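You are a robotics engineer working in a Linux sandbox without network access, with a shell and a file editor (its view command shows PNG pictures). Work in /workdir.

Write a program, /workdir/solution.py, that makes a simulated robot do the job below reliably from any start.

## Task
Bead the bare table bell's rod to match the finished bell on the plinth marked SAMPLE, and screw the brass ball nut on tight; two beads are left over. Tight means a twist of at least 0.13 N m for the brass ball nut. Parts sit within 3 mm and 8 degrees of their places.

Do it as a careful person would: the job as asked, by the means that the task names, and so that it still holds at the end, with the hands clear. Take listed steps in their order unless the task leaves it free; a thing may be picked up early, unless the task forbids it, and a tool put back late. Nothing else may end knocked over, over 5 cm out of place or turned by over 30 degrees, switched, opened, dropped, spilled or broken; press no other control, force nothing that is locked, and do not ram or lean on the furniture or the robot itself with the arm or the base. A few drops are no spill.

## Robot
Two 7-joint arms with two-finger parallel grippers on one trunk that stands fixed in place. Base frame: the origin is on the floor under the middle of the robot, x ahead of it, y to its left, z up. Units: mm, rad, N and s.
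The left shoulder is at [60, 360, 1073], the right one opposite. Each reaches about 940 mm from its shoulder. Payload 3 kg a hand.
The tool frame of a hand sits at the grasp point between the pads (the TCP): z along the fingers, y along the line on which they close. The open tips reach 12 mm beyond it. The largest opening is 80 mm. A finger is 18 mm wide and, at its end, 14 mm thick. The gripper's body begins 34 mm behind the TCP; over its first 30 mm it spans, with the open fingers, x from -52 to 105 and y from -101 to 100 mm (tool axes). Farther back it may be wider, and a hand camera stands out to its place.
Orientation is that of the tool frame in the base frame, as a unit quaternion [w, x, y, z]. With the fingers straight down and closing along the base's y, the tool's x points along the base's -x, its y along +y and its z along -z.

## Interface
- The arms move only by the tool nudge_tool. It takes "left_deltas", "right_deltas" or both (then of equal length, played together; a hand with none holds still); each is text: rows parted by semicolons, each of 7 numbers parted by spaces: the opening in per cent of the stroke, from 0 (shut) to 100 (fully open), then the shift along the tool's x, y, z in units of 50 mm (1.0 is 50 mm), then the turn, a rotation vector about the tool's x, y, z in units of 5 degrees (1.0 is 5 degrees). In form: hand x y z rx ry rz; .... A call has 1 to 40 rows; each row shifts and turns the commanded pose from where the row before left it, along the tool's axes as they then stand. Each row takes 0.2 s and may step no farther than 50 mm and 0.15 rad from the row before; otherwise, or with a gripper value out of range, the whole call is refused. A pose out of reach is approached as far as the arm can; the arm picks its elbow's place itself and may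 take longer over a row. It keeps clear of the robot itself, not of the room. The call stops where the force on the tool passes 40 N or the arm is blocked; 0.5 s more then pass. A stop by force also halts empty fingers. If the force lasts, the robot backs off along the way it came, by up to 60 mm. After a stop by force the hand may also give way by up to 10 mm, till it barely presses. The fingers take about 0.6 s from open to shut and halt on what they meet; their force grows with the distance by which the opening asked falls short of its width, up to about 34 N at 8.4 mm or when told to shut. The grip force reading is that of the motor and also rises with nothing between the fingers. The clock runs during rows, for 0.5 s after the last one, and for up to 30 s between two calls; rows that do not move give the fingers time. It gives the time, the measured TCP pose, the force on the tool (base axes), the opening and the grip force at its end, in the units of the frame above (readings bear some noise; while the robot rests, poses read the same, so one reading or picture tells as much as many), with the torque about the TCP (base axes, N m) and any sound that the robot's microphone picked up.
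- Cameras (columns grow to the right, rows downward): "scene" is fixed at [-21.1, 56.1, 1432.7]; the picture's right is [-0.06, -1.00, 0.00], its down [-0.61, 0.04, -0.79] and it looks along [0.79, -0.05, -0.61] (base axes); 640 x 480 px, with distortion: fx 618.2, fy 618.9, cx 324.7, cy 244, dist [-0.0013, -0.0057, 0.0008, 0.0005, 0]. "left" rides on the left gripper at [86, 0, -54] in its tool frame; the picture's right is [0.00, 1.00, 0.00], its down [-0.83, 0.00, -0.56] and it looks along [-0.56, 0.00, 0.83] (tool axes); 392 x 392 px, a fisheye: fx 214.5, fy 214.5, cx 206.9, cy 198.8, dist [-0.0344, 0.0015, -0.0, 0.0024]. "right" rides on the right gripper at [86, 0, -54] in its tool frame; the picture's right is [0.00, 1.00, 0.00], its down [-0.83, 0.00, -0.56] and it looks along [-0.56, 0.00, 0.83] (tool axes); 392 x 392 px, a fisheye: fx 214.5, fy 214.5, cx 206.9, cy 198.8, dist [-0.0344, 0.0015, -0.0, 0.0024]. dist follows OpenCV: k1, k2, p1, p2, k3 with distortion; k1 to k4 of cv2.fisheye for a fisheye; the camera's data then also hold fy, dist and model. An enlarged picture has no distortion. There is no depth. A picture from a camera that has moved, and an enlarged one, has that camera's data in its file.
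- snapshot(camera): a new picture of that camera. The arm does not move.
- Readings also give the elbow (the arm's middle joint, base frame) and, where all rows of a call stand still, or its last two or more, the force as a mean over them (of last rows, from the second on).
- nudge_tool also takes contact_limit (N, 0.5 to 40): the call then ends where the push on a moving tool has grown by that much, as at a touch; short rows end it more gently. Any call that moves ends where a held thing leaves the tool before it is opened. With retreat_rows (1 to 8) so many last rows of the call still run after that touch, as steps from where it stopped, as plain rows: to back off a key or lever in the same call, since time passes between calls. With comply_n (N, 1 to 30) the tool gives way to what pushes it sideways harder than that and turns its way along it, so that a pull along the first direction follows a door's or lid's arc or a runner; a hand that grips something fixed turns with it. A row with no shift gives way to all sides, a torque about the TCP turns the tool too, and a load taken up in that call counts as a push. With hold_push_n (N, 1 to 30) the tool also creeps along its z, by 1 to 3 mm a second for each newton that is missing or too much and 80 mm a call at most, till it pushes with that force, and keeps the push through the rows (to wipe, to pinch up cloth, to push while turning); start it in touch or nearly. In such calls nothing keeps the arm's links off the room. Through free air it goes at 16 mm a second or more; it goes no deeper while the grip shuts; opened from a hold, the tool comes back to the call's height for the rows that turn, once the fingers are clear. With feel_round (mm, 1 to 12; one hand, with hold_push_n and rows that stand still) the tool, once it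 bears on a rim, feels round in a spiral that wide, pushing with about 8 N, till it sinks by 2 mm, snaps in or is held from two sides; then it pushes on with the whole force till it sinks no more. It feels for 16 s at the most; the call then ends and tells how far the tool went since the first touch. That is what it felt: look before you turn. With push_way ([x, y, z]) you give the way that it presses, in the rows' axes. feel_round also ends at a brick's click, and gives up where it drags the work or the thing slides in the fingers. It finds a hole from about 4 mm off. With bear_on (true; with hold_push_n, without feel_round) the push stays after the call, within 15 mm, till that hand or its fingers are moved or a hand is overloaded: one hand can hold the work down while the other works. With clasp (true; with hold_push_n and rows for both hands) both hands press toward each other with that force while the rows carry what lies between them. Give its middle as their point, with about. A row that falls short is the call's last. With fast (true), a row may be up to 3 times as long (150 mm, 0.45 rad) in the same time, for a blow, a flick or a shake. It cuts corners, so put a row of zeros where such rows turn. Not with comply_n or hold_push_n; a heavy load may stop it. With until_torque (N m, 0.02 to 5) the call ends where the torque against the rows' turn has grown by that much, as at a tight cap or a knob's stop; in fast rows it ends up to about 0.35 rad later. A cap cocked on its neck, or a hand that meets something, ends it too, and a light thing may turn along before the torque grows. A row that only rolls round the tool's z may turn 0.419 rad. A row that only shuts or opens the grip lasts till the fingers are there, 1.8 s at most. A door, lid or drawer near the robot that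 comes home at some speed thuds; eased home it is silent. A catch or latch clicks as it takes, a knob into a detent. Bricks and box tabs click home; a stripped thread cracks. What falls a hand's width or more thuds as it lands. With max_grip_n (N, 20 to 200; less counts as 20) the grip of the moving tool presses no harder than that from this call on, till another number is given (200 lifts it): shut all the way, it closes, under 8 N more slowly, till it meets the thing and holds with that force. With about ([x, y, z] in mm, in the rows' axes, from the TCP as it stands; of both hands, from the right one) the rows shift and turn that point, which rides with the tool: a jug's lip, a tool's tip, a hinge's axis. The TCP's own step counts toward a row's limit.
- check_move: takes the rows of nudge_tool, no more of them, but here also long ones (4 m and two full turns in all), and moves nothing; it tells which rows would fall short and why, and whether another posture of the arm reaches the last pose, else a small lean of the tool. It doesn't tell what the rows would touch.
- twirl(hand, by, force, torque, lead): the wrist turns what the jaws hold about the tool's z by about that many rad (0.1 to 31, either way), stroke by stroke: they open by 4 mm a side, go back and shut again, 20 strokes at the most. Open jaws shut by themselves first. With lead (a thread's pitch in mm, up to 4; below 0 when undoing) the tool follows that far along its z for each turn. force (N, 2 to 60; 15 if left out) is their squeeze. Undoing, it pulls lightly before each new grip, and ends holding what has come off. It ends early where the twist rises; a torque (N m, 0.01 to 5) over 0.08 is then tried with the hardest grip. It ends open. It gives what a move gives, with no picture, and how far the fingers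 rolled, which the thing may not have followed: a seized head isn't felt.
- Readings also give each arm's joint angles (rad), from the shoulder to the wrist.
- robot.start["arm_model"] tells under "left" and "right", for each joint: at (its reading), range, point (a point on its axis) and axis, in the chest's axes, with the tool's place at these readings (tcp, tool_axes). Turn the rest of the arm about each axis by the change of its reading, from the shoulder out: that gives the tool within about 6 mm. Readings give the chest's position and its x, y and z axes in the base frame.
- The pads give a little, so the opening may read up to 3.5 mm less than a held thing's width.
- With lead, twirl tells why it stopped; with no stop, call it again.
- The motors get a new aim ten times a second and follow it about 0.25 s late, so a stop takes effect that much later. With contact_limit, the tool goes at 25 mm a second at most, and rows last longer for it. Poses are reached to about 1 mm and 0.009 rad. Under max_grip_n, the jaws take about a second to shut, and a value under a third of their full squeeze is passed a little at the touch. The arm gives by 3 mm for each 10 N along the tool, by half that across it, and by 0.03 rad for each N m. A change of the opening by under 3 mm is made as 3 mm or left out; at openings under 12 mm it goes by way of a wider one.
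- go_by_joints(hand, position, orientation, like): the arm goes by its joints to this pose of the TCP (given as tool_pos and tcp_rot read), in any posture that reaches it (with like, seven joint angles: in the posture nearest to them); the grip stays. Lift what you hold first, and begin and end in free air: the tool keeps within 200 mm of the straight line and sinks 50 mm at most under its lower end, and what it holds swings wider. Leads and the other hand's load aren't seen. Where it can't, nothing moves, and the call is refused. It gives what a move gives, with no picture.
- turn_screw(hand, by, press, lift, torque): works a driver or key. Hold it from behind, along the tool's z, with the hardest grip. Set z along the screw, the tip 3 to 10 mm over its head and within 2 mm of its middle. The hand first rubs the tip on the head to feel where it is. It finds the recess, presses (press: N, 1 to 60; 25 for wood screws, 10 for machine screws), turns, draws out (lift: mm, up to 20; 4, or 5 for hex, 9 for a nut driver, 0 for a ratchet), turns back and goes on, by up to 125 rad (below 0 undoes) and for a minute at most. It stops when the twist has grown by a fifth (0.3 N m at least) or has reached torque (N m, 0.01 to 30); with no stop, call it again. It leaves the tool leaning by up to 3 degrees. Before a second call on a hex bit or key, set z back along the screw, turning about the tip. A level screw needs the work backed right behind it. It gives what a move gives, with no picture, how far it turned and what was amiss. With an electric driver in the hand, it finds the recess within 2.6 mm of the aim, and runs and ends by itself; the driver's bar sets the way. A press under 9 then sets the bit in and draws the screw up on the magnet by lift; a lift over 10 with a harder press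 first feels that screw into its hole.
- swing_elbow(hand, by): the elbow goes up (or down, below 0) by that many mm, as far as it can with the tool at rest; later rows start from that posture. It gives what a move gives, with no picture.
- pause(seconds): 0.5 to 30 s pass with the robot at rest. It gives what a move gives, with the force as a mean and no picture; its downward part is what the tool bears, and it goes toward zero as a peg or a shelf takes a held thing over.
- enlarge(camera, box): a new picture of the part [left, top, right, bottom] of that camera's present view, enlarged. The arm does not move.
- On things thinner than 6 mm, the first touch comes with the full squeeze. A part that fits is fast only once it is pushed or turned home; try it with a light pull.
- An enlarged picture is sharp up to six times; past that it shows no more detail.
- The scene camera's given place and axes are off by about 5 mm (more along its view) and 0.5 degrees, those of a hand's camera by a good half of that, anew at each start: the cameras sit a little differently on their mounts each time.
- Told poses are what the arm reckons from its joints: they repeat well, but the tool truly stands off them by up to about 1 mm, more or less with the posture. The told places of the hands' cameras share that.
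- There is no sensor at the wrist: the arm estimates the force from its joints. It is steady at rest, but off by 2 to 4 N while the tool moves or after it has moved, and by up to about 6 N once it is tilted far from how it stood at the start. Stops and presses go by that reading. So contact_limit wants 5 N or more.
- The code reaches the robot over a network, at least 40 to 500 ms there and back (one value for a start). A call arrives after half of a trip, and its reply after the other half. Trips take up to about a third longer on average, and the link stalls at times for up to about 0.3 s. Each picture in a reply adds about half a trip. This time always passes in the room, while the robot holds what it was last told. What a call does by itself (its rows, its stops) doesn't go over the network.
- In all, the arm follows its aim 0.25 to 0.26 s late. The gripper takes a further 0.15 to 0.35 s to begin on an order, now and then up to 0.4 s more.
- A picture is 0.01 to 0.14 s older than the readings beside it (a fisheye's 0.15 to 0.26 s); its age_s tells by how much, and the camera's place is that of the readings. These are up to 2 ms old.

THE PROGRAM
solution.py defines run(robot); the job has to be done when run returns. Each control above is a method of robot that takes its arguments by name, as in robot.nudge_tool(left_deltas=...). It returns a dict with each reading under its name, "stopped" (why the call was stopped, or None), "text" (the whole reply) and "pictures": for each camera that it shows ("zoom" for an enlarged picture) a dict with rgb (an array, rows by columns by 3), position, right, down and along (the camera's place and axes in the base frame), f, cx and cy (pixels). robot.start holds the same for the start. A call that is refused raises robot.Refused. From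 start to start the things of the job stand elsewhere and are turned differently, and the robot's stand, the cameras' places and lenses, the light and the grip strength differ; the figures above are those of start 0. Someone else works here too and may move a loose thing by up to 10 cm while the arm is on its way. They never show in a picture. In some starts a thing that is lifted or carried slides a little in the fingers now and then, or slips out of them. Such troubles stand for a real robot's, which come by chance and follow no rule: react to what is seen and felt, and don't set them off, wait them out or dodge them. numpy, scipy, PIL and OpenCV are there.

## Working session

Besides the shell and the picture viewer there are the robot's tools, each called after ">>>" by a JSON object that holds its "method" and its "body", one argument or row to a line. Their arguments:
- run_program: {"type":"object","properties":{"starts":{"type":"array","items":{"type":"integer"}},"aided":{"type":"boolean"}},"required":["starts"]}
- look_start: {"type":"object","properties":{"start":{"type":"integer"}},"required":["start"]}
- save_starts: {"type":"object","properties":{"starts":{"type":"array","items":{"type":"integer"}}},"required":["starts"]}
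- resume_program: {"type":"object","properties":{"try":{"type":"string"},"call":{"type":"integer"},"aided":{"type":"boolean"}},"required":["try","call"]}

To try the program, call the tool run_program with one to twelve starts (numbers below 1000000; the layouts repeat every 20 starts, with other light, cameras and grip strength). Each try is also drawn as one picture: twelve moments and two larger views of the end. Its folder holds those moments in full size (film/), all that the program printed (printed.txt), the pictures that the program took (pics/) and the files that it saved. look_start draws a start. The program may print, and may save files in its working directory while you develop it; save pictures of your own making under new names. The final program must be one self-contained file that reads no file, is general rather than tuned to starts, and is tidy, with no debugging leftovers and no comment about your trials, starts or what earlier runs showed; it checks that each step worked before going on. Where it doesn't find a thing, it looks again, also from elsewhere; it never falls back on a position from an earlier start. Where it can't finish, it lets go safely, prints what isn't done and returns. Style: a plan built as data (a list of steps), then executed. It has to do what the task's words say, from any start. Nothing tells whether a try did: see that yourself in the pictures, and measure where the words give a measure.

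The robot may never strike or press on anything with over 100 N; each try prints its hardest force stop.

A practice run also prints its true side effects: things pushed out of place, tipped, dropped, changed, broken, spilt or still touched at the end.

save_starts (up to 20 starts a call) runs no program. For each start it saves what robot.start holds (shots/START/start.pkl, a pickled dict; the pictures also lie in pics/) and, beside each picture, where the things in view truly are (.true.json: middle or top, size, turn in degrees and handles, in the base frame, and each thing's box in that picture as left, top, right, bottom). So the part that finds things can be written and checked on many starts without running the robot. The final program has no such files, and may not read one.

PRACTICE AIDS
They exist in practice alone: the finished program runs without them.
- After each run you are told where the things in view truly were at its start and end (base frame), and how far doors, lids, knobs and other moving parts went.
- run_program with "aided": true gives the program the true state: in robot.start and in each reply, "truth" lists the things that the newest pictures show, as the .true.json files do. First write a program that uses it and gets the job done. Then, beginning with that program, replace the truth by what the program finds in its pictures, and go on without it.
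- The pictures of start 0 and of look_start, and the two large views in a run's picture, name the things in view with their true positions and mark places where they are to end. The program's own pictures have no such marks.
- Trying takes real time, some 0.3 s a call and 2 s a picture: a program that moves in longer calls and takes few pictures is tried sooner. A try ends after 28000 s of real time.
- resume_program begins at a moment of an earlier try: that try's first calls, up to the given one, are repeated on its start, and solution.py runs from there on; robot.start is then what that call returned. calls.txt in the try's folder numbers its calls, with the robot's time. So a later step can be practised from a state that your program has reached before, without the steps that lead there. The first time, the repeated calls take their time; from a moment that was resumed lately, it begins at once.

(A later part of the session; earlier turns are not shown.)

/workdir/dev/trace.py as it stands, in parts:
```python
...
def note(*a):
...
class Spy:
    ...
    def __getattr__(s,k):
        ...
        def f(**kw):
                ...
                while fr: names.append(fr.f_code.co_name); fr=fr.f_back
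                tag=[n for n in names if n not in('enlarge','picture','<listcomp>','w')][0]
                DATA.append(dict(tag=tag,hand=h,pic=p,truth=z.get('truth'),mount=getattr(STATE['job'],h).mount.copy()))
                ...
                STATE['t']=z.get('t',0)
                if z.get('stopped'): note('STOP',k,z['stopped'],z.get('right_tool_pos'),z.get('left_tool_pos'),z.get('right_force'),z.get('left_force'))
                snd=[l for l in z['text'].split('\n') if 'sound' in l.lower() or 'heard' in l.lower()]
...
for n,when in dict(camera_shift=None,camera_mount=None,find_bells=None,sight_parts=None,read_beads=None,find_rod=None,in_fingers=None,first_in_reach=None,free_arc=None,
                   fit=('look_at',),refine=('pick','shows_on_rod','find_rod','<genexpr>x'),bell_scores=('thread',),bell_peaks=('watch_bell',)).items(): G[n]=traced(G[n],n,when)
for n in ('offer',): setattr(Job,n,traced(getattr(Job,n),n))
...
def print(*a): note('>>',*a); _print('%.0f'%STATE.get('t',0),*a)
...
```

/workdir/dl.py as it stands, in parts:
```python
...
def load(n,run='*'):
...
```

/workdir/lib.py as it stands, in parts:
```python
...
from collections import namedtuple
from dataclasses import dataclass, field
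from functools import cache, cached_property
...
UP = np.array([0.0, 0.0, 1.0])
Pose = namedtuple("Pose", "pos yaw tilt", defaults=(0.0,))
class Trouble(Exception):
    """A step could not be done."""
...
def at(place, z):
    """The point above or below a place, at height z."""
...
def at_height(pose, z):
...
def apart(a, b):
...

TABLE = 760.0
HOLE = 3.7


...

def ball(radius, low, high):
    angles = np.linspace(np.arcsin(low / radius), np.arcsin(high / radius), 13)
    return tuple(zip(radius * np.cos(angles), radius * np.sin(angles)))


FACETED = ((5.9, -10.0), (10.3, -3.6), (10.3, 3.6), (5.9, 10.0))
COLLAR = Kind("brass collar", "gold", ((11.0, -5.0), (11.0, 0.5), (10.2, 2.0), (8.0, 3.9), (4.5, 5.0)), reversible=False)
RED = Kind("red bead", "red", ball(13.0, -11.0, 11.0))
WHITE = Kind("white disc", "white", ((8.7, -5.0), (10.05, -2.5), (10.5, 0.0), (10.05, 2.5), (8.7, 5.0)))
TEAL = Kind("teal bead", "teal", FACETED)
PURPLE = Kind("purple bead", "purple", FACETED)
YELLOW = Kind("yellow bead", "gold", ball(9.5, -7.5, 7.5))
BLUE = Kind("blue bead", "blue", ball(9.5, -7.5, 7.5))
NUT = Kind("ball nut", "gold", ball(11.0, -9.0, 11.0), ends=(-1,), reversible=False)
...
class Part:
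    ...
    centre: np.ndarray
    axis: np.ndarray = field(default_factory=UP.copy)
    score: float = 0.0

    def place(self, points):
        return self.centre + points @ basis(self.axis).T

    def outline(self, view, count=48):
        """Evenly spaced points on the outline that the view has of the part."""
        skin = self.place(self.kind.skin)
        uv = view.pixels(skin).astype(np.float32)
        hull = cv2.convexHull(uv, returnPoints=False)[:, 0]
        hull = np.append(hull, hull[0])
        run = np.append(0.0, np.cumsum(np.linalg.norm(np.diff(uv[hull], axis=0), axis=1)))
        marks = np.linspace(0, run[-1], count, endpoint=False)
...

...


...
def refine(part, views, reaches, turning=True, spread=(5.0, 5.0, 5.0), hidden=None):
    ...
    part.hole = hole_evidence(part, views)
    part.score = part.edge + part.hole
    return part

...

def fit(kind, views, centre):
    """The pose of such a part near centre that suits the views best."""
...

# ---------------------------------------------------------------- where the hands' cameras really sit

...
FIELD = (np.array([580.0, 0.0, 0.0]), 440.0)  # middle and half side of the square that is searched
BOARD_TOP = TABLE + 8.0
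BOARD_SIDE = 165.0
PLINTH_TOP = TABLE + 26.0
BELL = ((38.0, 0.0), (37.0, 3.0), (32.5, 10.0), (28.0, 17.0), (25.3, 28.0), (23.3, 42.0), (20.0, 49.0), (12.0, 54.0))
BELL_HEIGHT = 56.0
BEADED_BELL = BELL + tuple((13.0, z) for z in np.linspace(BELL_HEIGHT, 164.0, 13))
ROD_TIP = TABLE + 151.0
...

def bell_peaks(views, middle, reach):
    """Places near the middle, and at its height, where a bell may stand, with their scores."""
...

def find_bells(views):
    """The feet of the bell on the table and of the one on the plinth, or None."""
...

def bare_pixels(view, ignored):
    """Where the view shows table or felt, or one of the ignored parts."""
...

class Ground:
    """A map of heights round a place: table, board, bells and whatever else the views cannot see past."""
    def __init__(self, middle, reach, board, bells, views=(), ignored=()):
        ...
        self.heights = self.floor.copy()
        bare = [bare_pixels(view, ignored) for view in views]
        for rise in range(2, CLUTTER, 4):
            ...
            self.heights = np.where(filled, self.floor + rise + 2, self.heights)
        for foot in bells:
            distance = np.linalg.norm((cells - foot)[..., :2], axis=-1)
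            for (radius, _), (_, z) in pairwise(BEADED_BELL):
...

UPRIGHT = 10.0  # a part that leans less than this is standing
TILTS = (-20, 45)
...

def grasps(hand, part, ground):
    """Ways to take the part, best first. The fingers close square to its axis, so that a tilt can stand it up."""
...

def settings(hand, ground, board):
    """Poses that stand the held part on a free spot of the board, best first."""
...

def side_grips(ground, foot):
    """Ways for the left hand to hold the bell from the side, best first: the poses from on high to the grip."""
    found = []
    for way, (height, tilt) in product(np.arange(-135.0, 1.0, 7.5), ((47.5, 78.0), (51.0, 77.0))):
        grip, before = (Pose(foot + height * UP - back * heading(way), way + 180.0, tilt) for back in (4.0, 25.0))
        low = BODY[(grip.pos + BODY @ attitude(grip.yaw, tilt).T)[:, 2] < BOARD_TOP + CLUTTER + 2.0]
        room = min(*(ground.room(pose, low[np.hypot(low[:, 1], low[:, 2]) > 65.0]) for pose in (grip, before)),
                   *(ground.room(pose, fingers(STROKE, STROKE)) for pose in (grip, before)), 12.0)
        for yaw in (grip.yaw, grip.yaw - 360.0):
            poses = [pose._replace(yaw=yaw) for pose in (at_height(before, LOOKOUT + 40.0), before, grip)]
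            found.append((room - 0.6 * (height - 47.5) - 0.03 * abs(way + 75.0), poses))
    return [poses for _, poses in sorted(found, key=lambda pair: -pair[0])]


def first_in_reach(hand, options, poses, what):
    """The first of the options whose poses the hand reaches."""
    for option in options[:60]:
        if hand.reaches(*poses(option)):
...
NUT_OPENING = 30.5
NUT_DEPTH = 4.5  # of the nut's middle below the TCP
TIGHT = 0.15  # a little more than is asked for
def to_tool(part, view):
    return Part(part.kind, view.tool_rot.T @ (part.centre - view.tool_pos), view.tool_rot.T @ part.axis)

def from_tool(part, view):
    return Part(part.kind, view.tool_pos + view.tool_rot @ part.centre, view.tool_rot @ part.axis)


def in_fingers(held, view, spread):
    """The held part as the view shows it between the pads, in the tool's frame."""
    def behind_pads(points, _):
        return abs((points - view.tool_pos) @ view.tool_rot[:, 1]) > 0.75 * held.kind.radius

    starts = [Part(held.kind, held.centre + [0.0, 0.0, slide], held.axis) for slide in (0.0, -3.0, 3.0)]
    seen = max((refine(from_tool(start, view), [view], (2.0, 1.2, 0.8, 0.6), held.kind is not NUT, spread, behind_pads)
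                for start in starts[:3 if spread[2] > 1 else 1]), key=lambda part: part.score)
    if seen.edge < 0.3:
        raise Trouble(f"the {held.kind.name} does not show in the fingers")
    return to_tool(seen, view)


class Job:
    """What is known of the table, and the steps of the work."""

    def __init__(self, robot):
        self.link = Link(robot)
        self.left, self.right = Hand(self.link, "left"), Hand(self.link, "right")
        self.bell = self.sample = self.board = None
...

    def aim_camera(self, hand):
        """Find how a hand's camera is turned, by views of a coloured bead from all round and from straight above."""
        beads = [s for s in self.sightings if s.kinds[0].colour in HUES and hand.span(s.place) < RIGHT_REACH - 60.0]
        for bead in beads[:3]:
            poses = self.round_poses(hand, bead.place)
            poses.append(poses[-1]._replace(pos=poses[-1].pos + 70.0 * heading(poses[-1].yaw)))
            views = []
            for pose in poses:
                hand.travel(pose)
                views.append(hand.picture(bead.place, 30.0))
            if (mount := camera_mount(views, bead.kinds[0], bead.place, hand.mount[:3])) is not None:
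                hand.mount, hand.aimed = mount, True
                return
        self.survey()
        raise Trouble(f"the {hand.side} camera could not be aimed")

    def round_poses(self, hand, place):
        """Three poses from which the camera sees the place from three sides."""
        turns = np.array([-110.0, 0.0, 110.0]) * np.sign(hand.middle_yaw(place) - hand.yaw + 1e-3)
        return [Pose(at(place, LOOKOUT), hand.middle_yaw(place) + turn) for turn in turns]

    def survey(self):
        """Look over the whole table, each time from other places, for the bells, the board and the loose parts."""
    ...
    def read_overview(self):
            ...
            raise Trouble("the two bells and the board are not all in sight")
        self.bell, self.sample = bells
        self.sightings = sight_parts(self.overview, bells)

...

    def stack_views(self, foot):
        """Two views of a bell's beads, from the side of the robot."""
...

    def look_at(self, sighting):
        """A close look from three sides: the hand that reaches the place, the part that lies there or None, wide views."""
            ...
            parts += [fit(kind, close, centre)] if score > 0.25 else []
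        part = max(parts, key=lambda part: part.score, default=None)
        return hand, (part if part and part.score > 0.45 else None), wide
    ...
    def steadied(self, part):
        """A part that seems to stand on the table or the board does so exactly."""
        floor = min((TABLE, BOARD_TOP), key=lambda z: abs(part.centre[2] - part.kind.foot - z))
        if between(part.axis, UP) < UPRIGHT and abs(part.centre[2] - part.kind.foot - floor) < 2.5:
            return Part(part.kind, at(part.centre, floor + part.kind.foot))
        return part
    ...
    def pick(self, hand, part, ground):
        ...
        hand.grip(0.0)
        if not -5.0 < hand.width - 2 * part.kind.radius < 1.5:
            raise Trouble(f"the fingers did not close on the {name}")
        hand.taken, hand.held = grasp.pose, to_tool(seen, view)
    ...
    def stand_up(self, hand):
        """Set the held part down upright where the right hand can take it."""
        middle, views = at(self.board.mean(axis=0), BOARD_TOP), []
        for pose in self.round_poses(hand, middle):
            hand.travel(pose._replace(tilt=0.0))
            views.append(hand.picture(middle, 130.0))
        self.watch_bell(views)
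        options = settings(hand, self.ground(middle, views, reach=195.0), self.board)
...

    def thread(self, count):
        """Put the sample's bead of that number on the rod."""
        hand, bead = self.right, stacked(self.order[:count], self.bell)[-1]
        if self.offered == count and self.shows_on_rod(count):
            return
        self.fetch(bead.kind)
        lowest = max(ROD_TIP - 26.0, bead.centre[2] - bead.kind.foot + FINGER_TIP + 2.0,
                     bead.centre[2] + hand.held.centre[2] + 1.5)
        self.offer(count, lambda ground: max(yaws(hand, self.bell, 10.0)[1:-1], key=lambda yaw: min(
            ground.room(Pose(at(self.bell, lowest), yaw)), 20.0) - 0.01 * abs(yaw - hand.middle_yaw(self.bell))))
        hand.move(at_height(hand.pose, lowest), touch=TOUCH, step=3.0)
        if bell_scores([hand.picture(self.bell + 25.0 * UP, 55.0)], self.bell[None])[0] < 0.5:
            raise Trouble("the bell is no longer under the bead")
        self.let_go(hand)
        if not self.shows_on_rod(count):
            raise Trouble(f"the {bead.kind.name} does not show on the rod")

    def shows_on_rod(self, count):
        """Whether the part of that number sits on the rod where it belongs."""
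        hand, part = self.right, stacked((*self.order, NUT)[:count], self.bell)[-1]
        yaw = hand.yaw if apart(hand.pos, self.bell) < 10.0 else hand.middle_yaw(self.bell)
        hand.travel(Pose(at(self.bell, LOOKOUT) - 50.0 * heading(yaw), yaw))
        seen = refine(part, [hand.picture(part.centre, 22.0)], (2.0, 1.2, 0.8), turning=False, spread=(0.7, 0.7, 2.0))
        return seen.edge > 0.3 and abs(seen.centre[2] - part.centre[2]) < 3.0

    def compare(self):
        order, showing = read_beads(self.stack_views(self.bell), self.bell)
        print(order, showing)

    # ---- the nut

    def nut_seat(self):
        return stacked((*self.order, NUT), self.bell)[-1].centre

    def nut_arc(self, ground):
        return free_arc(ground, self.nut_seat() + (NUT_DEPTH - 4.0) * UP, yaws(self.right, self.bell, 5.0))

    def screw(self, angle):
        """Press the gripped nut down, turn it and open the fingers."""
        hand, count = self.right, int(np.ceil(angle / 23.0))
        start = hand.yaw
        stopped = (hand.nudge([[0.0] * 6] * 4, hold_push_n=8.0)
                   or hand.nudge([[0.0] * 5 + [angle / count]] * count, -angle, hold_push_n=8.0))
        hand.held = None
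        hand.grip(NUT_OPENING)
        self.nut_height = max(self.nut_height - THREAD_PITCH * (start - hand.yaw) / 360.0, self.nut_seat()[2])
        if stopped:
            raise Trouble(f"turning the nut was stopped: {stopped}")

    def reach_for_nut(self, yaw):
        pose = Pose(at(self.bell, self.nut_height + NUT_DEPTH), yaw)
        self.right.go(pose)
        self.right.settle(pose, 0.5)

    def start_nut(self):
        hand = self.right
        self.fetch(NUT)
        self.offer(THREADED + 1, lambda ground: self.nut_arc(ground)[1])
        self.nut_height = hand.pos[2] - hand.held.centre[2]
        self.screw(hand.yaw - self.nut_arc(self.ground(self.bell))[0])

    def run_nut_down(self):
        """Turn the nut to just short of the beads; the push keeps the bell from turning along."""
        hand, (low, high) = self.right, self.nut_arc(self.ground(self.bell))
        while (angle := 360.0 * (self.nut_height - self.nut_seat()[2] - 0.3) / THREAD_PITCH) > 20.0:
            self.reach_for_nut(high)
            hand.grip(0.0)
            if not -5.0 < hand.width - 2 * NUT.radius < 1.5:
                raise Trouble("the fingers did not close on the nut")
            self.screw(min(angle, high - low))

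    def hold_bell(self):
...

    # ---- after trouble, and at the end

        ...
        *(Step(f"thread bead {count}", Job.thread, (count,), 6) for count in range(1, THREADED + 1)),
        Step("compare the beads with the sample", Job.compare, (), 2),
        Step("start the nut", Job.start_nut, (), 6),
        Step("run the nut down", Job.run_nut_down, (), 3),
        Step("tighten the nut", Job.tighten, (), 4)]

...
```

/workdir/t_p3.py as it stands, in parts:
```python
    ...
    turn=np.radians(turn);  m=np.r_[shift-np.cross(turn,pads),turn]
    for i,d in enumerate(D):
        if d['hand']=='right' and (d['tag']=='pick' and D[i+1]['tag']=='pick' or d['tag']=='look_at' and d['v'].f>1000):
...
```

```bash
cd /workdir && sed -i 's/for i,d in enumerate(D):/for i,d in enumerate(D[:-1]):/' t_p3.py && python3 t_p3.py
```

```text
red bead (13, 11, 3.2) [  0.69  -1.92   5.     0.76 -10.23   9.  ]
red bead (13, 11, 4.2) [  0.71  -2.29   5.     0.78 -11.22   9.  ]
red bead (13, 11, 5.5) [  0.79  -2.1    5.     0.79 -12.07   9.  ]
red bead (12.8, 11, 3.2) [ 0.71 -1.26  5.    0.81 -8.15  9.  ]
red bead (12.8, 11, 4.2) [ 0.73 -1.44  5.    0.82 -8.6   9.  ]
red bead (12.8, 11, 5.5) [ 0.78 -1.2   5.    0.82 -9.03  9.  ]
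red bead (12.6, 11, 3.2) [ 0.72 -0.51  5.    0.82 -4.34  9.  ]
red bead (12.6, 11, 4.2) [ 0.7  -0.75  5.    0.84 -4.72  9.  ]
red bead (12.6, 11, 5.5) [ 0.78 -0.3   5.    0.86 -5.41  9.  ]
yellow bead (9.5, 7.5, 5.2) [ 0.74  1.53  8.    0.92 -9.2   9.  ]
yellow bead (9.5, 7.5, 5.8) [  0.85   0.78   8.     0.92 -10.07   9.  ]
yellow bead (9.5, 7.5, 6.3) [  0.92  -0.55   8.     0.92 -10.89   9.  ]
yellow bead (9.3, 7.5, 5.2) [ 0.8   2.51  8.    0.93 -3.98  9.  ]
yellow bead (9.3, 7.5, 5.8) [ 0.91  1.49  8.    0.92 -4.84  9.  ]
yellow bead (9.3, 7.5, 6.3) [ 0.9   0.08  8.    0.92 -5.85  9.  ]
yellow bead (9.1, 7.5, 5.2) [0.87 3.55 8.   0.93 1.23 9.  ]
yellow bead (9.1, 7.5, 5.8) [0.93 2.15 8.   0.93 0.25 9.  ]
yellow bead (9.1, 7.5, 6.3) [ 0.84  0.67  8.    0.92 -0.91  9.  ]
```

```bash
cd /workdir && cp -r src src_v023 && python3 - <<'E'
def sub(path,a,b):
    s=open(path).read(); assert s.count(a)==1,(path,a,s.count(a)); open(path,'w').write(s.replace(a,b))
def cut(path,a,b,new):
    s=open(path).read(); i=s.index(a); j=s.index(b,i); open(path,'w').write(s[:i]+new+s[j:])
P='src/c_parts.py'
sub(P,'TABLE = 760.0\n','TABLE = 760.0\nBOARD_TOP = TABLE + 8.0\n')
cut(P,'def ball(','FACETED =','''def ball(radius, low, high):
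    angles = np.linspace(np.arcsin(low / radius), np.arcsin(high / radius), 13)
    return tuple(zip(radius * np.cos(angles), radius * np.sin(angles)))


def barrel(radius, end_radius, height):
    half = np.sqrt(radius ** 2 - end_radius ** 2)
    return tuple((r, z * height / 2 / half) for r, z in ball(radius, -half, half))


''')
sub(P,'ball(13.0, -11.0, 11.0))','barrel(12.7, 5.5, 22.0))')
sub(P,'((8.7, -5.0), (10.05, -2.5), (10.5, 0.0), (10.05, 2.5), (8.7, 5.0))','barrel(10.5, 8.7, 10.0)')
sub(P,'"gold", ball(9.5, -7.5, 7.5))','"gold", barrel(9.3, 6.1, 15.0))')
sub(P,'"blue", ball(9.5, -7.5, 7.5))','"blue", barrel(9.3, 6.1, 15.0))')
sub(P,'''    axis: np.ndarray = field(default_factory=UP.copy)
    score: float = 0.0

''','''    axis: np.ndarray = field(default_factory=UP.copy)
    edge: float = 0.0  # the share of its outline that lies on edges
    hole: float = 0.0

    @property
    def score(self):
        return self.edge + self.hole

    @property
    def bottom(self):
        return self.centre[2] - self.kind.depth(self.axis)

''')
sub(P,'''    part.score = part.edge + part.hole
''','')
cut(P,'def fit(','# ---------------------------------------------------------------- where the hands','''def credit(part):
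    """A part's score, less for one that hangs in the air and more for one that stands."""
    hanging = min(abs(part.bottom - floor) for floor in (TABLE, BOARD_TOP))
    return part.score - 0.2 * ramp(hanging, 1.5, 4.0) + 0.06 * (between(part.axis, UP) < 1.0)


def fit(kind, views, centre):
    """The pose of such a part near centre that suits the views best."""
    axes = directions(80)[:44 if kind.reversible else None]
    seeds = sorted((refine(Part(kind, centre, axis), views, (2.0, 1.2)) for axis in axes), key=credit)[-5:]
    standing = refine(Part(kind, centre), views, (2.0, 1.5, 1.0, 0.8, 0.8), turning=False)
    part = max(standing, *(refine(seed, views, (1.5, 1.0, 0.8, 0.8)) for seed in seeds), key=credit)
    if kind.reversible and part.axis[2] < 0:
        part.axis = -part.axis
    return part


''')
D='src/d_scene.py'
sub(D,'BOARD_TOP = TABLE + 8.0\n','')
sub(D,'BELL_HEIGHT = 56.0\n','BELL_BODY = Kind("bell", "gold", BELL, ends=())\nBELL_HEIGHT = 56.0\n')
cut(D,'def bell_peaks(','def find_bells','''def bell_foot(views, guess):
    """Where a bell near the guess stands, by its outline."""
    views = [view for view in views if view.shows(guess, 20)]
    return refine(Part(BELL_BODY, guess), views, (6.0, 4.0, 2.5, 1.5), False, (5.0, 5.0, 0.02)).centre if views else guess


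def bell_peaks(views, middle, reach):
    """Places near the middle, and at its height, where a bell may stand, with their scores."""
    feet = coloured(views, "gold", grid(middle + 25.0 * UP, reach, 4.0)) - 25.0 * UP
    return [(bell_foot(views, foot), score) for foot, score in peaks(feet, bell_scores(views, feet), 0.35, 60.0)]


''')
cut(D,'def bare_pixels(','class Ground','''def bare_pixels(view, bells, ignored):
    """1 where the view shows table, felt or one of the ignored parts, 0 where it shows a bell, and -1 elsewhere."""
    def corners(points):
        return np.round(np.clip(view.pixels(points), -1e4, 1e4)).astype(np.int32)

    pixel = (view.place[2] - TABLE) / view.f
    other = (view.colours["wood"] + view.colours["felt"] < 0.5).astype(np.uint8)
    for part in ignored:
        cv2.fillConvexPoly(other, corners(part.outline(view)), 0)
        cv2.polylines(other, [corners(part.outline(view))], True, 0, round(3.0 / pixel))
    speck = cv2.getStructuringElement(cv2.MORPH_ELLIPSE, (2 * round(2.0 / pixel) + 1,) * 2)
    bare = 1.0 - 2.0 * cv2.morphologyEx(other, cv2.MORPH_OPEN, speck).astype(np.float32)
    for foot, rims in product(bells, pairwise(BEADED_BELL)):
        skin = foot + np.concatenate([circle(radius + 3.0, z, 24) for radius, z in rims])
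        if view.shows(skin).any():
            cv2.fillConvexPoly(bare, cv2.convexHull(corners(skin)), 0.0)
    return bare


''')
cut(D,'        bare = [bare_pixels(view, ignored)','        for foot in bells:\n            distance','''        images = [bare_pixels(view, bells, ignored) for view in views]
        for rise in range(2, CLUTTER, 4) if views else ():
            points = cells + (self.floor + rise)[..., None] * UP
            bare = np.array([view.sample(image, points) * view.shows(points) for view, image in zip(views, images)])
            self.heights = np.where((bare.min(axis=0) < 0) & (bare.max(axis=0) <= 0), self.floor + rise + 2, self.heights)
''')
E='src/e_poses.py'
sub(E,'UPRIGHT = 10.0','UPRIGHT = 14.0')
cut(E,'def grasps(','def settings','''def approaches(hand, part):
    """Yaws and tilts to take a part in, with their costs. Fingers that close square to its axis can stand it up."""
    lean = between(part.axis, UP)
    ways = [(yaw, 0.0, 0.0 if lean < UPRIGHT else 12.0 + 0.15 * lean) for yaw in yaws(hand, part.centre, 7.5)]
    for side, tilt in product((1, -1), range(TILTS[0], TILTS[1] + 1, 5)) if lean >= UPRIGHT else ():
        if (yaw := hand.wrist_yaw(part.centre, bearing(side * part.axis))) is not None:
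            upright = tilt - side * lean
            ways.append((yaw, tilt, 0.15 * abs(upright - np.clip(upright, *TILTS)) + 0.02 * np.hypot(tilt, upright)))
    return ways


def grasps(hand, part, ground):
    """Ways to take the part, best first."""
    def grasp(yaw, tilt, cost, depth, aside, gap):
        pose = Pose(part.centre - attitude(yaw, tilt) @ [aside, 0.0, depth], yaw, tilt)
        width = part.breadth(heading(yaw + 90.0))
        merit = comfort(ground.room(pose, fingers(width, width + 2 * gap))) + 0.3 * gap - 0.3 * depth - 0.24 * aside ** 2
        merit -= sum(6.0 * bell_curve(np.linalg.norm([*(pose.pos - other.pos), wrap(2 * (yaw - other.yaw)) / 15,
                                                     (tilt - other.tilt) / 5]), 2.0) for other in hand.blocked)
        return Grasp(merit - cost - 0.002 * abs(yaw - hand.yaw), pose, width + 2 * gap)

    choices = list(product((3.0, 4.5, 6.0, 7.5, 8.5), (0.0, -2.5, 2.5, -5.0, 5.0), (5.0, 3.0)))
    found = [max((grasp(*way, *choice) for choice in choices), key=lambda option: option.merit)
             for way in approaches(hand, part)]
    found = [(option.merit + min(room, 30.0) / 8, option) for option in found if (room := ground.room(option.pose)) > 4.0]
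    return [option for _, option in sorted(found, key=lambda pair: -pair[0])]


''')
sub(P,'''    def outline(self, view, count=48):''','''    def breadth(self, direction):
        along = self.axis @ direction
        return round(sum(self.kind.depth([np.sqrt(max(1 - along ** 2, 0.0)), 0.0, side * along]) for side in (-1, 1)), 1)

    def outline(self, view, count=48):''')
cut(E,'def side_grips(','def first_in_reach','''def side_grips(ground, foot):
    """Ways for the left hand to hold the bell from the side, best first: the poses from on high to the grip."""
    found = []
    for way in np.arange(-150.0, 31.0, 5.0):
        grip, before = (Pose(foot + 51.0 * UP - back * heading(way), way + 180.0, 77.0) for back in (4.0, 25.0))
        room = min(*(ground.room(pose, points) for pose in (grip, before) for points in (BODY, fingers(STROKE, STROKE))), 12.0)
        for yaw in (grip.yaw, grip.yaw - 360.0):
            poses = [pose._replace(yaw=yaw) for pose in (at_height(before, LOOKOUT + 40.0), before, grip)]
            found.append((room - 0.03 * abs(way + 90.0), poses))
    return [poses for _, poses in sorted(found, key=lambda pair: -pair[0])]


''')
sub(E,'options[:60]','options[:80]')
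J='src/f_job.py'
cut(J,'def in_fingers(','class Job','''def in_fingers(held, view, spread):
    """The held part as the view shows it between the pads, in the tool's frame; it has turned only if it plainly has."""
    def behind_pads(points, _):
        return abs((points - view.tool_pos) @ view.tool_rot[:, 1]) > 0.75 * held.kind.radius

    def best(turning):
        starts = (Part(held.kind, held.centre + [0.0, 0.0, slide], held.axis) for slide in (0.0, -3.0, 3.0))
        return max((refine(from_tool(start, view), [view], (2.0, 1.2, 0.8, 0.6), turning, spread, behind_pads)
                    for start in list(starts)[:3 if spread[2] > 1 else 1]), key=lambda part: part.score)

    seen, turned = best(False), best(True)
    if turned.score > seen.score + 0.15 and between(turned.axis, seen.axis) > UPRIGHT:
        seen = turned
    if seen.edge < 0.3:
        raise Trouble(f"the {held.kind.name} does not show in the fingers")
    return to_tool(seen, view)


''')
sub(J,'''    return Part(part.kind, view.tool_rot.T @ (part.centre - view.tool_pos), view.tool_rot.T @ part.axis)''','''    return replace(part, centre=view.tool_rot.T @ (part.centre - view.tool_pos), axis=view.tool_rot.T @ part.axis)''')
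sub(J,'''    return Part(part.kind, view.tool_pos + view.tool_rot @ part.centre, view.tool_rot @ part.axis)''','''    return replace(part, centre=view.tool_pos + view.tool_rot @ part.centre, axis=view.tool_rot @ part.axis)''')
sub('src/a_core.py','import dataclass, field','import dataclass, field, replace')
cut(J,'    def aim_camera(','    def round_poses','''    def aim_camera(self, hand):
        """Find how a hand's camera is turned, by a bead that plainly stands either on the board or beside it."""
        for sighting in sorted(self.sightings, key=lambda sighting: sighting.kinds[0].colour not in HUES):
            inside, kind = cv2.pointPolygonTest(self.board, sighting.place[:2].tolist(), True), sighting.kinds[0]
            if len(sighting.kinds) > 1 or abs(inside) < 8.0 or hand.span(sighting.place) > RIGHT_REACH:
                continue
            bead = Part(kind, at(sighting.place, (BOARD_TOP if inside > 0 else TABLE) + kind.foot))
            views = self.views_from(hand, self.round_poses(hand, bead.centre), bead.centre, 30.0)
            if (mount := camera_mount(views, bead, hand.mount[:3])) is not None:
                hand.mount, hand.aimed = mount, True
                return
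        self.survey()
        raise Trouble(f"the {hand.side} camera could not be aimed")

    def views_from(self, hand, poses, point, radius):
        views = []
        for pose in poses:
            self.use(hand).travel(pose)
            views.append(hand.picture(point, radius))
        return views

''')
sub(J,'''        self.bell, self.sample = bells
''','''        if self.bell is None or apart(bells[0], self.bell) > 4.0:
            self.bell = bells[0]
        self.sample = bells[1]
''')
cut(J,'    def stack_views(','    def look_at','''    def read_bell(self, foot):
        """The beads on a finished bell from the bottom up, by views from three sides."""
        toward = bearing(foot - at(SHOULDER["right"], 0.0)) + 25.0 * (self.surveys % 2)
        poses = [Pose(at(foot, LOOKOUT + 20.0) - 90.0 * heading(yaw), yaw) for yaw in toward + np.array([-50.0, 0.0, 50.0])]
        views = self.views_from(self.right, poses, foot + 75.0 * UP, 95.0)
        order, showing = read_beads(views, bell_foot(views, foot))
        if showing < 0.3:
            self.survey()
            raise Trouble("the beads do not show plainly")
        return order

    def read_sample(self):
        self.order = self.read_bell(self.sample)
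        print("The sample has, from the bottom:", ", ".join(kind.name for kind in self.order))

''')
sub(J,'key=lambda part: part.score, default=None)','key=credit, default=None)')
sub(J,'''        floor = min((TABLE, BOARD_TOP), key=lambda z: abs(part.centre[2] - part.kind.foot - z))
        if between(part.axis, UP) < UPRIGHT and abs(part.centre[2] - part.kind.foot - floor) < 2.5:
''','''        floor = min((TABLE, BOARD_TOP), key=lambda z: abs(part.bottom - z))
        if between(part.axis, UP) < UPRIGHT / 2 and abs(part.bottom - floor) < 2.5:
''')
sub(J,'''        if not -5.0 < hand.width - 2 * part.kind.radius < 1.5:
            raise Trouble(f"the fingers did not close on the {name}")''','''        across = heading(grasp.pose.yaw + 90.0)
        if not -5.0 - 12.0 * abs(part.axis @ across) < hand.width - part.breadth(across) < 1.5:
            raise Trouble(f"the fingers did not close on the {name}")''')
sub(J,'''        middle, views = at(self.board.mean(axis=0), BOARD_TOP), []
        for pose in self.round_poses(hand, middle):
            hand.travel(pose._replace(tilt=0.0))
            views.append(hand.picture(middle, 130.0))
''','''        middle = at(self.board.mean(axis=0), BOARD_TOP)
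        views = self.views_from(hand, self.round_poses(hand, middle), middle, 130.0)
''')
cut(J,'    def thread(','    def nut_seat','''    def thread(self, count):
        """Put the sample's bead of that number on the rod."""
        hand, bead = self.right, stacked(self.order[:count], self.bell)[-1]
        if self.offered == count and self.on_rod(bead):
            return
        self.fetch(bead.kind)
        lowest = max(ROD_TIP - 26.0, bead.bottom + FINGER_TIP + 2.0, bead.centre[2] + hand.held.centre[2] + 1.5)
        self.offer(count, lambda ground: max(yaws(hand, self.bell, 10.0)[1:-1], key=lambda yaw: min(
            ground.room(Pose(at(self.bell, lowest), yaw)), 20.0) - 0.01 * abs(yaw - hand.middle_yaw(self.bell))))
        hand.move(at_height(hand.pose, lowest), touch=TOUCH, step=3.0)
        if bell_scores([hand.picture(self.bell + 25.0 * UP, 55.0)], self.bell[None])[0] < 0.5:
            raise Trouble("the bell is no longer under the bead")
        self.let_go(hand)
        if not self.on_rod(bead):
            raise Trouble(f"the {bead.kind.name} does not show on the rod")

    def on_rod(self, part):
        """The part as it shows on the rod at about its height, or None."""
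        hand = self.right
        for again in range(2):
            if again:
                self.find_bell()
            part = replace(part, centre=at(self.bell, part.centre[2]))
            poses = [Pose(at(self.bell, LOOKOUT), yaw) for yaw in hand.middle_yaw(self.bell) + np.array([-60.0, 60.0])]
            views = self.views_from(hand, poses[::1 - 2 * again], part.centre, 26.0)
            seen = refine(part, views, (3.0, 2.0, 1.2, 0.8), turning=False, spread=(3.0, 3.0, 3.0))
            colour = np.mean([view.ring(part.kind.colour, seen.centre[None], 0.6 * part.kind.radius) for view in views])
            if seen.edge > 0.4 and colour > 0.25 and abs(seen.centre[2] - part.centre[2]) < 4.0:
                self.bell = at(seen.centre, TABLE)
                return seen
        return None

    # ---- the nut

''')
cut(J,'    def nut_seat','    # ---- after trouble','''    def nut_seat(self):
        return stacked((*self.order, NUT), self.bell)[-1].centre

    def nut_arc(self, ground):
        return free_arc(ground, self.nut_seat() + (NUT_DEPTH - 4.0) * UP, yaws(self.right, self.bell, 5.0))

    def nut_on_rod(self):
        return self.on_rod(Part(NUT, at(self.bell, self.nut_height)))

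    def reach_for_nut(self, yaw):
        """Bring the open fingers round the nut, from above if they are not there."""
        hand, pose = self.right, Pose(at(self.bell, self.nut_height + NUT_DEPTH), yaw)
        hand.opening = NUT_OPENING
        if hand.pos[2] > HOVER:
            hand.travel(at_height(pose, LOOKOUT))
            hand.go(pose, touch=TOUCH, step=4.0)
        else:
            hand.go(pose)
        hand.settle(pose, 0.5)

    def screw(self, angle):
        """Press the gripped nut down, turn it and open the fingers."""
        hand, count = self.right, int(np.ceil(angle / 23.0))
        start = hand.yaw
        stopped = (hand.nudge([[0.0] * 6] * 4, hold_push_n=8.0)
                   or hand.nudge([[0.0] * 5 + [angle / count]] * count, -angle, hold_push_n=8.0))
        hand.held = None
        hand.grip(NUT_OPENING)
        self.nut_height = max(self.nut_height - THREAD_PITCH * (start - hand.yaw) / 360.0, self.nut_seat()[2])
        if stopped:
            raise Trouble(f"turning the nut was stopped: {stopped}")

    def start_nut(self):
        """Set the nut on the rod and give it its first turn."""
        if self.offered > THREADED and self.nut_on_rod():
            return
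        self.fetch(NUT)
        self.nut_height = ROD_TIP + NUT.foot - NUT_MOUTH
        if self.offer(THREADED + 1, lambda ground: self.nut_arc(ground)[1]) > NUT_MOUTH + 2.0:
            raise Trouble("the rod is no longer under the nut")
        self.screw(self.right.yaw - self.nut_arc(self.ground(self.bell))[0])
        if not self.nut_on_rod():
            raise Trouble("the nut does not show on the rod")

    def run_nut_down(self):
        """Turn the nut to just short of the beads; the push keeps the bell from turning along."""
        hand, (low, high) = self.right, self.nut_arc(self.ground(self.bell))
        while (angle := 360.0 * (self.nut_height - self.nut_seat()[2]) / THREAD_PITCH) > 20.0:
            self.reach_for_nut(high)
            hand.grip(0.0)
            if not -5.0 < hand.width - 2 * NUT.radius < 1.5:
                self.let_go(hand)
                self.nut_on_rod()
                raise Trouble("the fingers did not close on the nut")
            self.screw(min(angle, high - low))

    def hold_bell(self):
        """Grip the bell from the side with the left hand."""
        self.survey()
        hand = self.use(self.left)
        ground = self.ground(self.bell, self.overview, reach=325.0)
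        high, before, grip = first_in_reach(hand, side_grips(ground, self.bell), lambda poses: poses, "hold the bell")
        hand.opening = STROKE
        hand.go(high)
        self.way_out = (before, high)
        hand.go(before, touch=10.0, step=5.0)
        hand.go(grip, touch=TOUCH, step=3.0)
        hand.grip(0.0)
        if not 36.0 < hand.width < 50.0:
            raise Trouble("the fingers did not close on the bell")

    def release_bell(self):
        if self.way_out is not None:
            before, high = self.way_out
            self.left.grip(STROKE)
            self.left.go(at_height(before, self.left.pos[2]), high, step=20.0)
            self.way_out = None
            self.left.travel(PARKED["left"])

    def tighten(self):
        """Hold the bell and turn the nut, in strokes that clear the left hand, till two in a row meet the twist."""
        hand, met = self.right, 0
        self.hold_bell()
        if not self.nut_on_rod():
            raise Trouble("the nut does not show on the rod")
        yaw = min(self.left.pose.yaw + 180.0 * np.arange(-3, 3), key=lambda yaw: abs(yaw - hand.middle_yaw(self.bell)))
        self.reach_for_nut(yaw)
        for _ in range(45):
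            self.reach_for_nut(yaw + 28.0)
            reply = self.link.call("twirl", hand="right", by=1.0, force=60.0, torque=TIGHT, lead=THREAD_PITCH)
            met = met + 1 if "twist" in (reply["stopped"] or "") else 0
            if met == 2:
                break
        self.reach_for_nut(yaw)
        hand.travel(PARKED["right"])
        self.release_bell()
        if met < 2:
            raise Trouble("the nut does not get tight")

    def compare(self):
        """See that the bell has the sample's beads, with the nut down on them."""
        nut = self.nut_on_rod()
        if not nut or nut.centre[2] > self.nut_seat()[2] + 2.0:
            raise Trouble("the nut does not show on the beads")
        if self.read_bell(self.bell) != self.order:
            raise Trouble("the beads are not the sample's")

''')
sub(J,'NUT_DEPTH = 4.5','NUT_MOUTH = 3.5  # the rod goes so far into the nut before the thread takes\nNUT_DEPTH = 4.5')
sub(J,'''        Step("compare the beads with the sample", Job.compare, (), 2),
''','')
sub(J,'''Job.tighten, (), 4)]''','''Job.tighten, (), 4),
        Step("compare the bell with the sample", Job.compare, (), 2)]''')
T='dev/trace.py'
sub(T,"refine=('pick','shows_on_rod','find_rod','<genexpr>x')","refine=('pick','on_rod','find_rod')")
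sub(T,"not in('enlarge','picture','<listcomp>','w')","not in('enlarge','picture','<listcomp>','w','views_from')")
sub(T,"                if z.get('stopped'): note(","                if k=='twirl': note('twirl',z['stopped'],z['right_tool_pos'],z['right_width'],z['right_wrist_torque'],z['right_force'],[l for l in z['text'].split('\\n') if 'roll' in l][:1])\n                elif z.get('stopped'): note(")
E
python3 build.py dev/trace.py; cat > t_b.py <<'E'
from dl import *
from lib import *
import truth,time
np.set_printoptions(precision=2,suppress=True,linewidth=160)
pads = CAMERA_AXES.T @ ([2.0, 0.0, -3.0] - CAMERA_PLACE)
for n,turn in((6,[.08,-.3,-.2]),(7,[.03,-.18,-.12])):
    D=load(n,'023'); shift=camera_shift([d['v'] for d in D if d['tag']=='place_camera' and d['hand']=='right'])
    turn=np.radians(turn);  m=np.r_[shift-np.cross(turn,pads),turn]
    for d in D:
        if d['hand']=='right': d['v'].remount(m)
    T={t['name']:np.array(t['centre']) for t in truth.layout(n)}
    S=[d['v'] for d in D if d['tag']=='survey']
    for k in (0,8):
        t0=time.time(); b,s=find_bells(S[k:k+8]); print(n,'survey',(b-T['bare table bell'])[:2],(s-T['finished sample bell'])[:2],time.time()-t0)
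    V=[d['v'] for d in D if d['tag']=='stack_views'][:2]
    f=bell_foot(V,s+[4,4,0]); print('  stack',(f-T['finished sample bell'])[:2],[(k.name) for k in read_beads(V,f)[0]],read_beads(V,f)[1])
    L=[d['v'] for d in D if d['tag']=='look_at' and d['hand']=='right']
    for k in range(0,36,6): print('   watch',[((f-T['bare table bell'])[:2],round(sc,2)) for f,sc in bell_peaks(L[k+1:k+6:2],b,130)])
E
python3 t_b.py
```

```text
6 survey [-1.08 -1.05] [-0.63 -1.73] 0.5743649005889893
6 survey [ 1.15 -1.37] [ 0.   -1.87] 0.6330339908599854
  stack [ 0.02 -1.52] ['brass collar', 'red bead', 'white disc', 'teal bead', 'white disc', 'yellow bead'] 0.7164516448974609
   watch [(array([ 0.43, -1.55]), 0.98)]
   watch [(array([ 0.87, -2.07]), 0.98)]
   watch [(array([  32.66, -135.01]), 0.83), (array([ 0.86, -1.61]), 0.59)]
   watch [(array([ 0.85, -1.4 ]), 0.94)]
   watch [(array([ 1.06, -1.53]), 0.94), (array([  32.8 , -136.22]), 0.7)]
   watch [(array([ 0.89, -1.38]), 0.96)]
7 survey [0.32 0.1 ] [-0.42 -0.01] 0.51751708984375
7 survey [ 1.21 -0.67] [ 0.3  -0.28] 0.5116186141967773
  stack [-0. -0.] ['brass collar', 'red bead', 'white disc', 'teal bead', 'white disc', 'yellow bead'] 0.5273551493883133
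   watch [(array([-40.97,  23.19]), 0.37)]
   watch []
   watch []
   watch [(array([ 0.77, -0.73]), 0.87)]
   watch [(array([ 1.32, -0.71]), 0.99)]
   watch []
```

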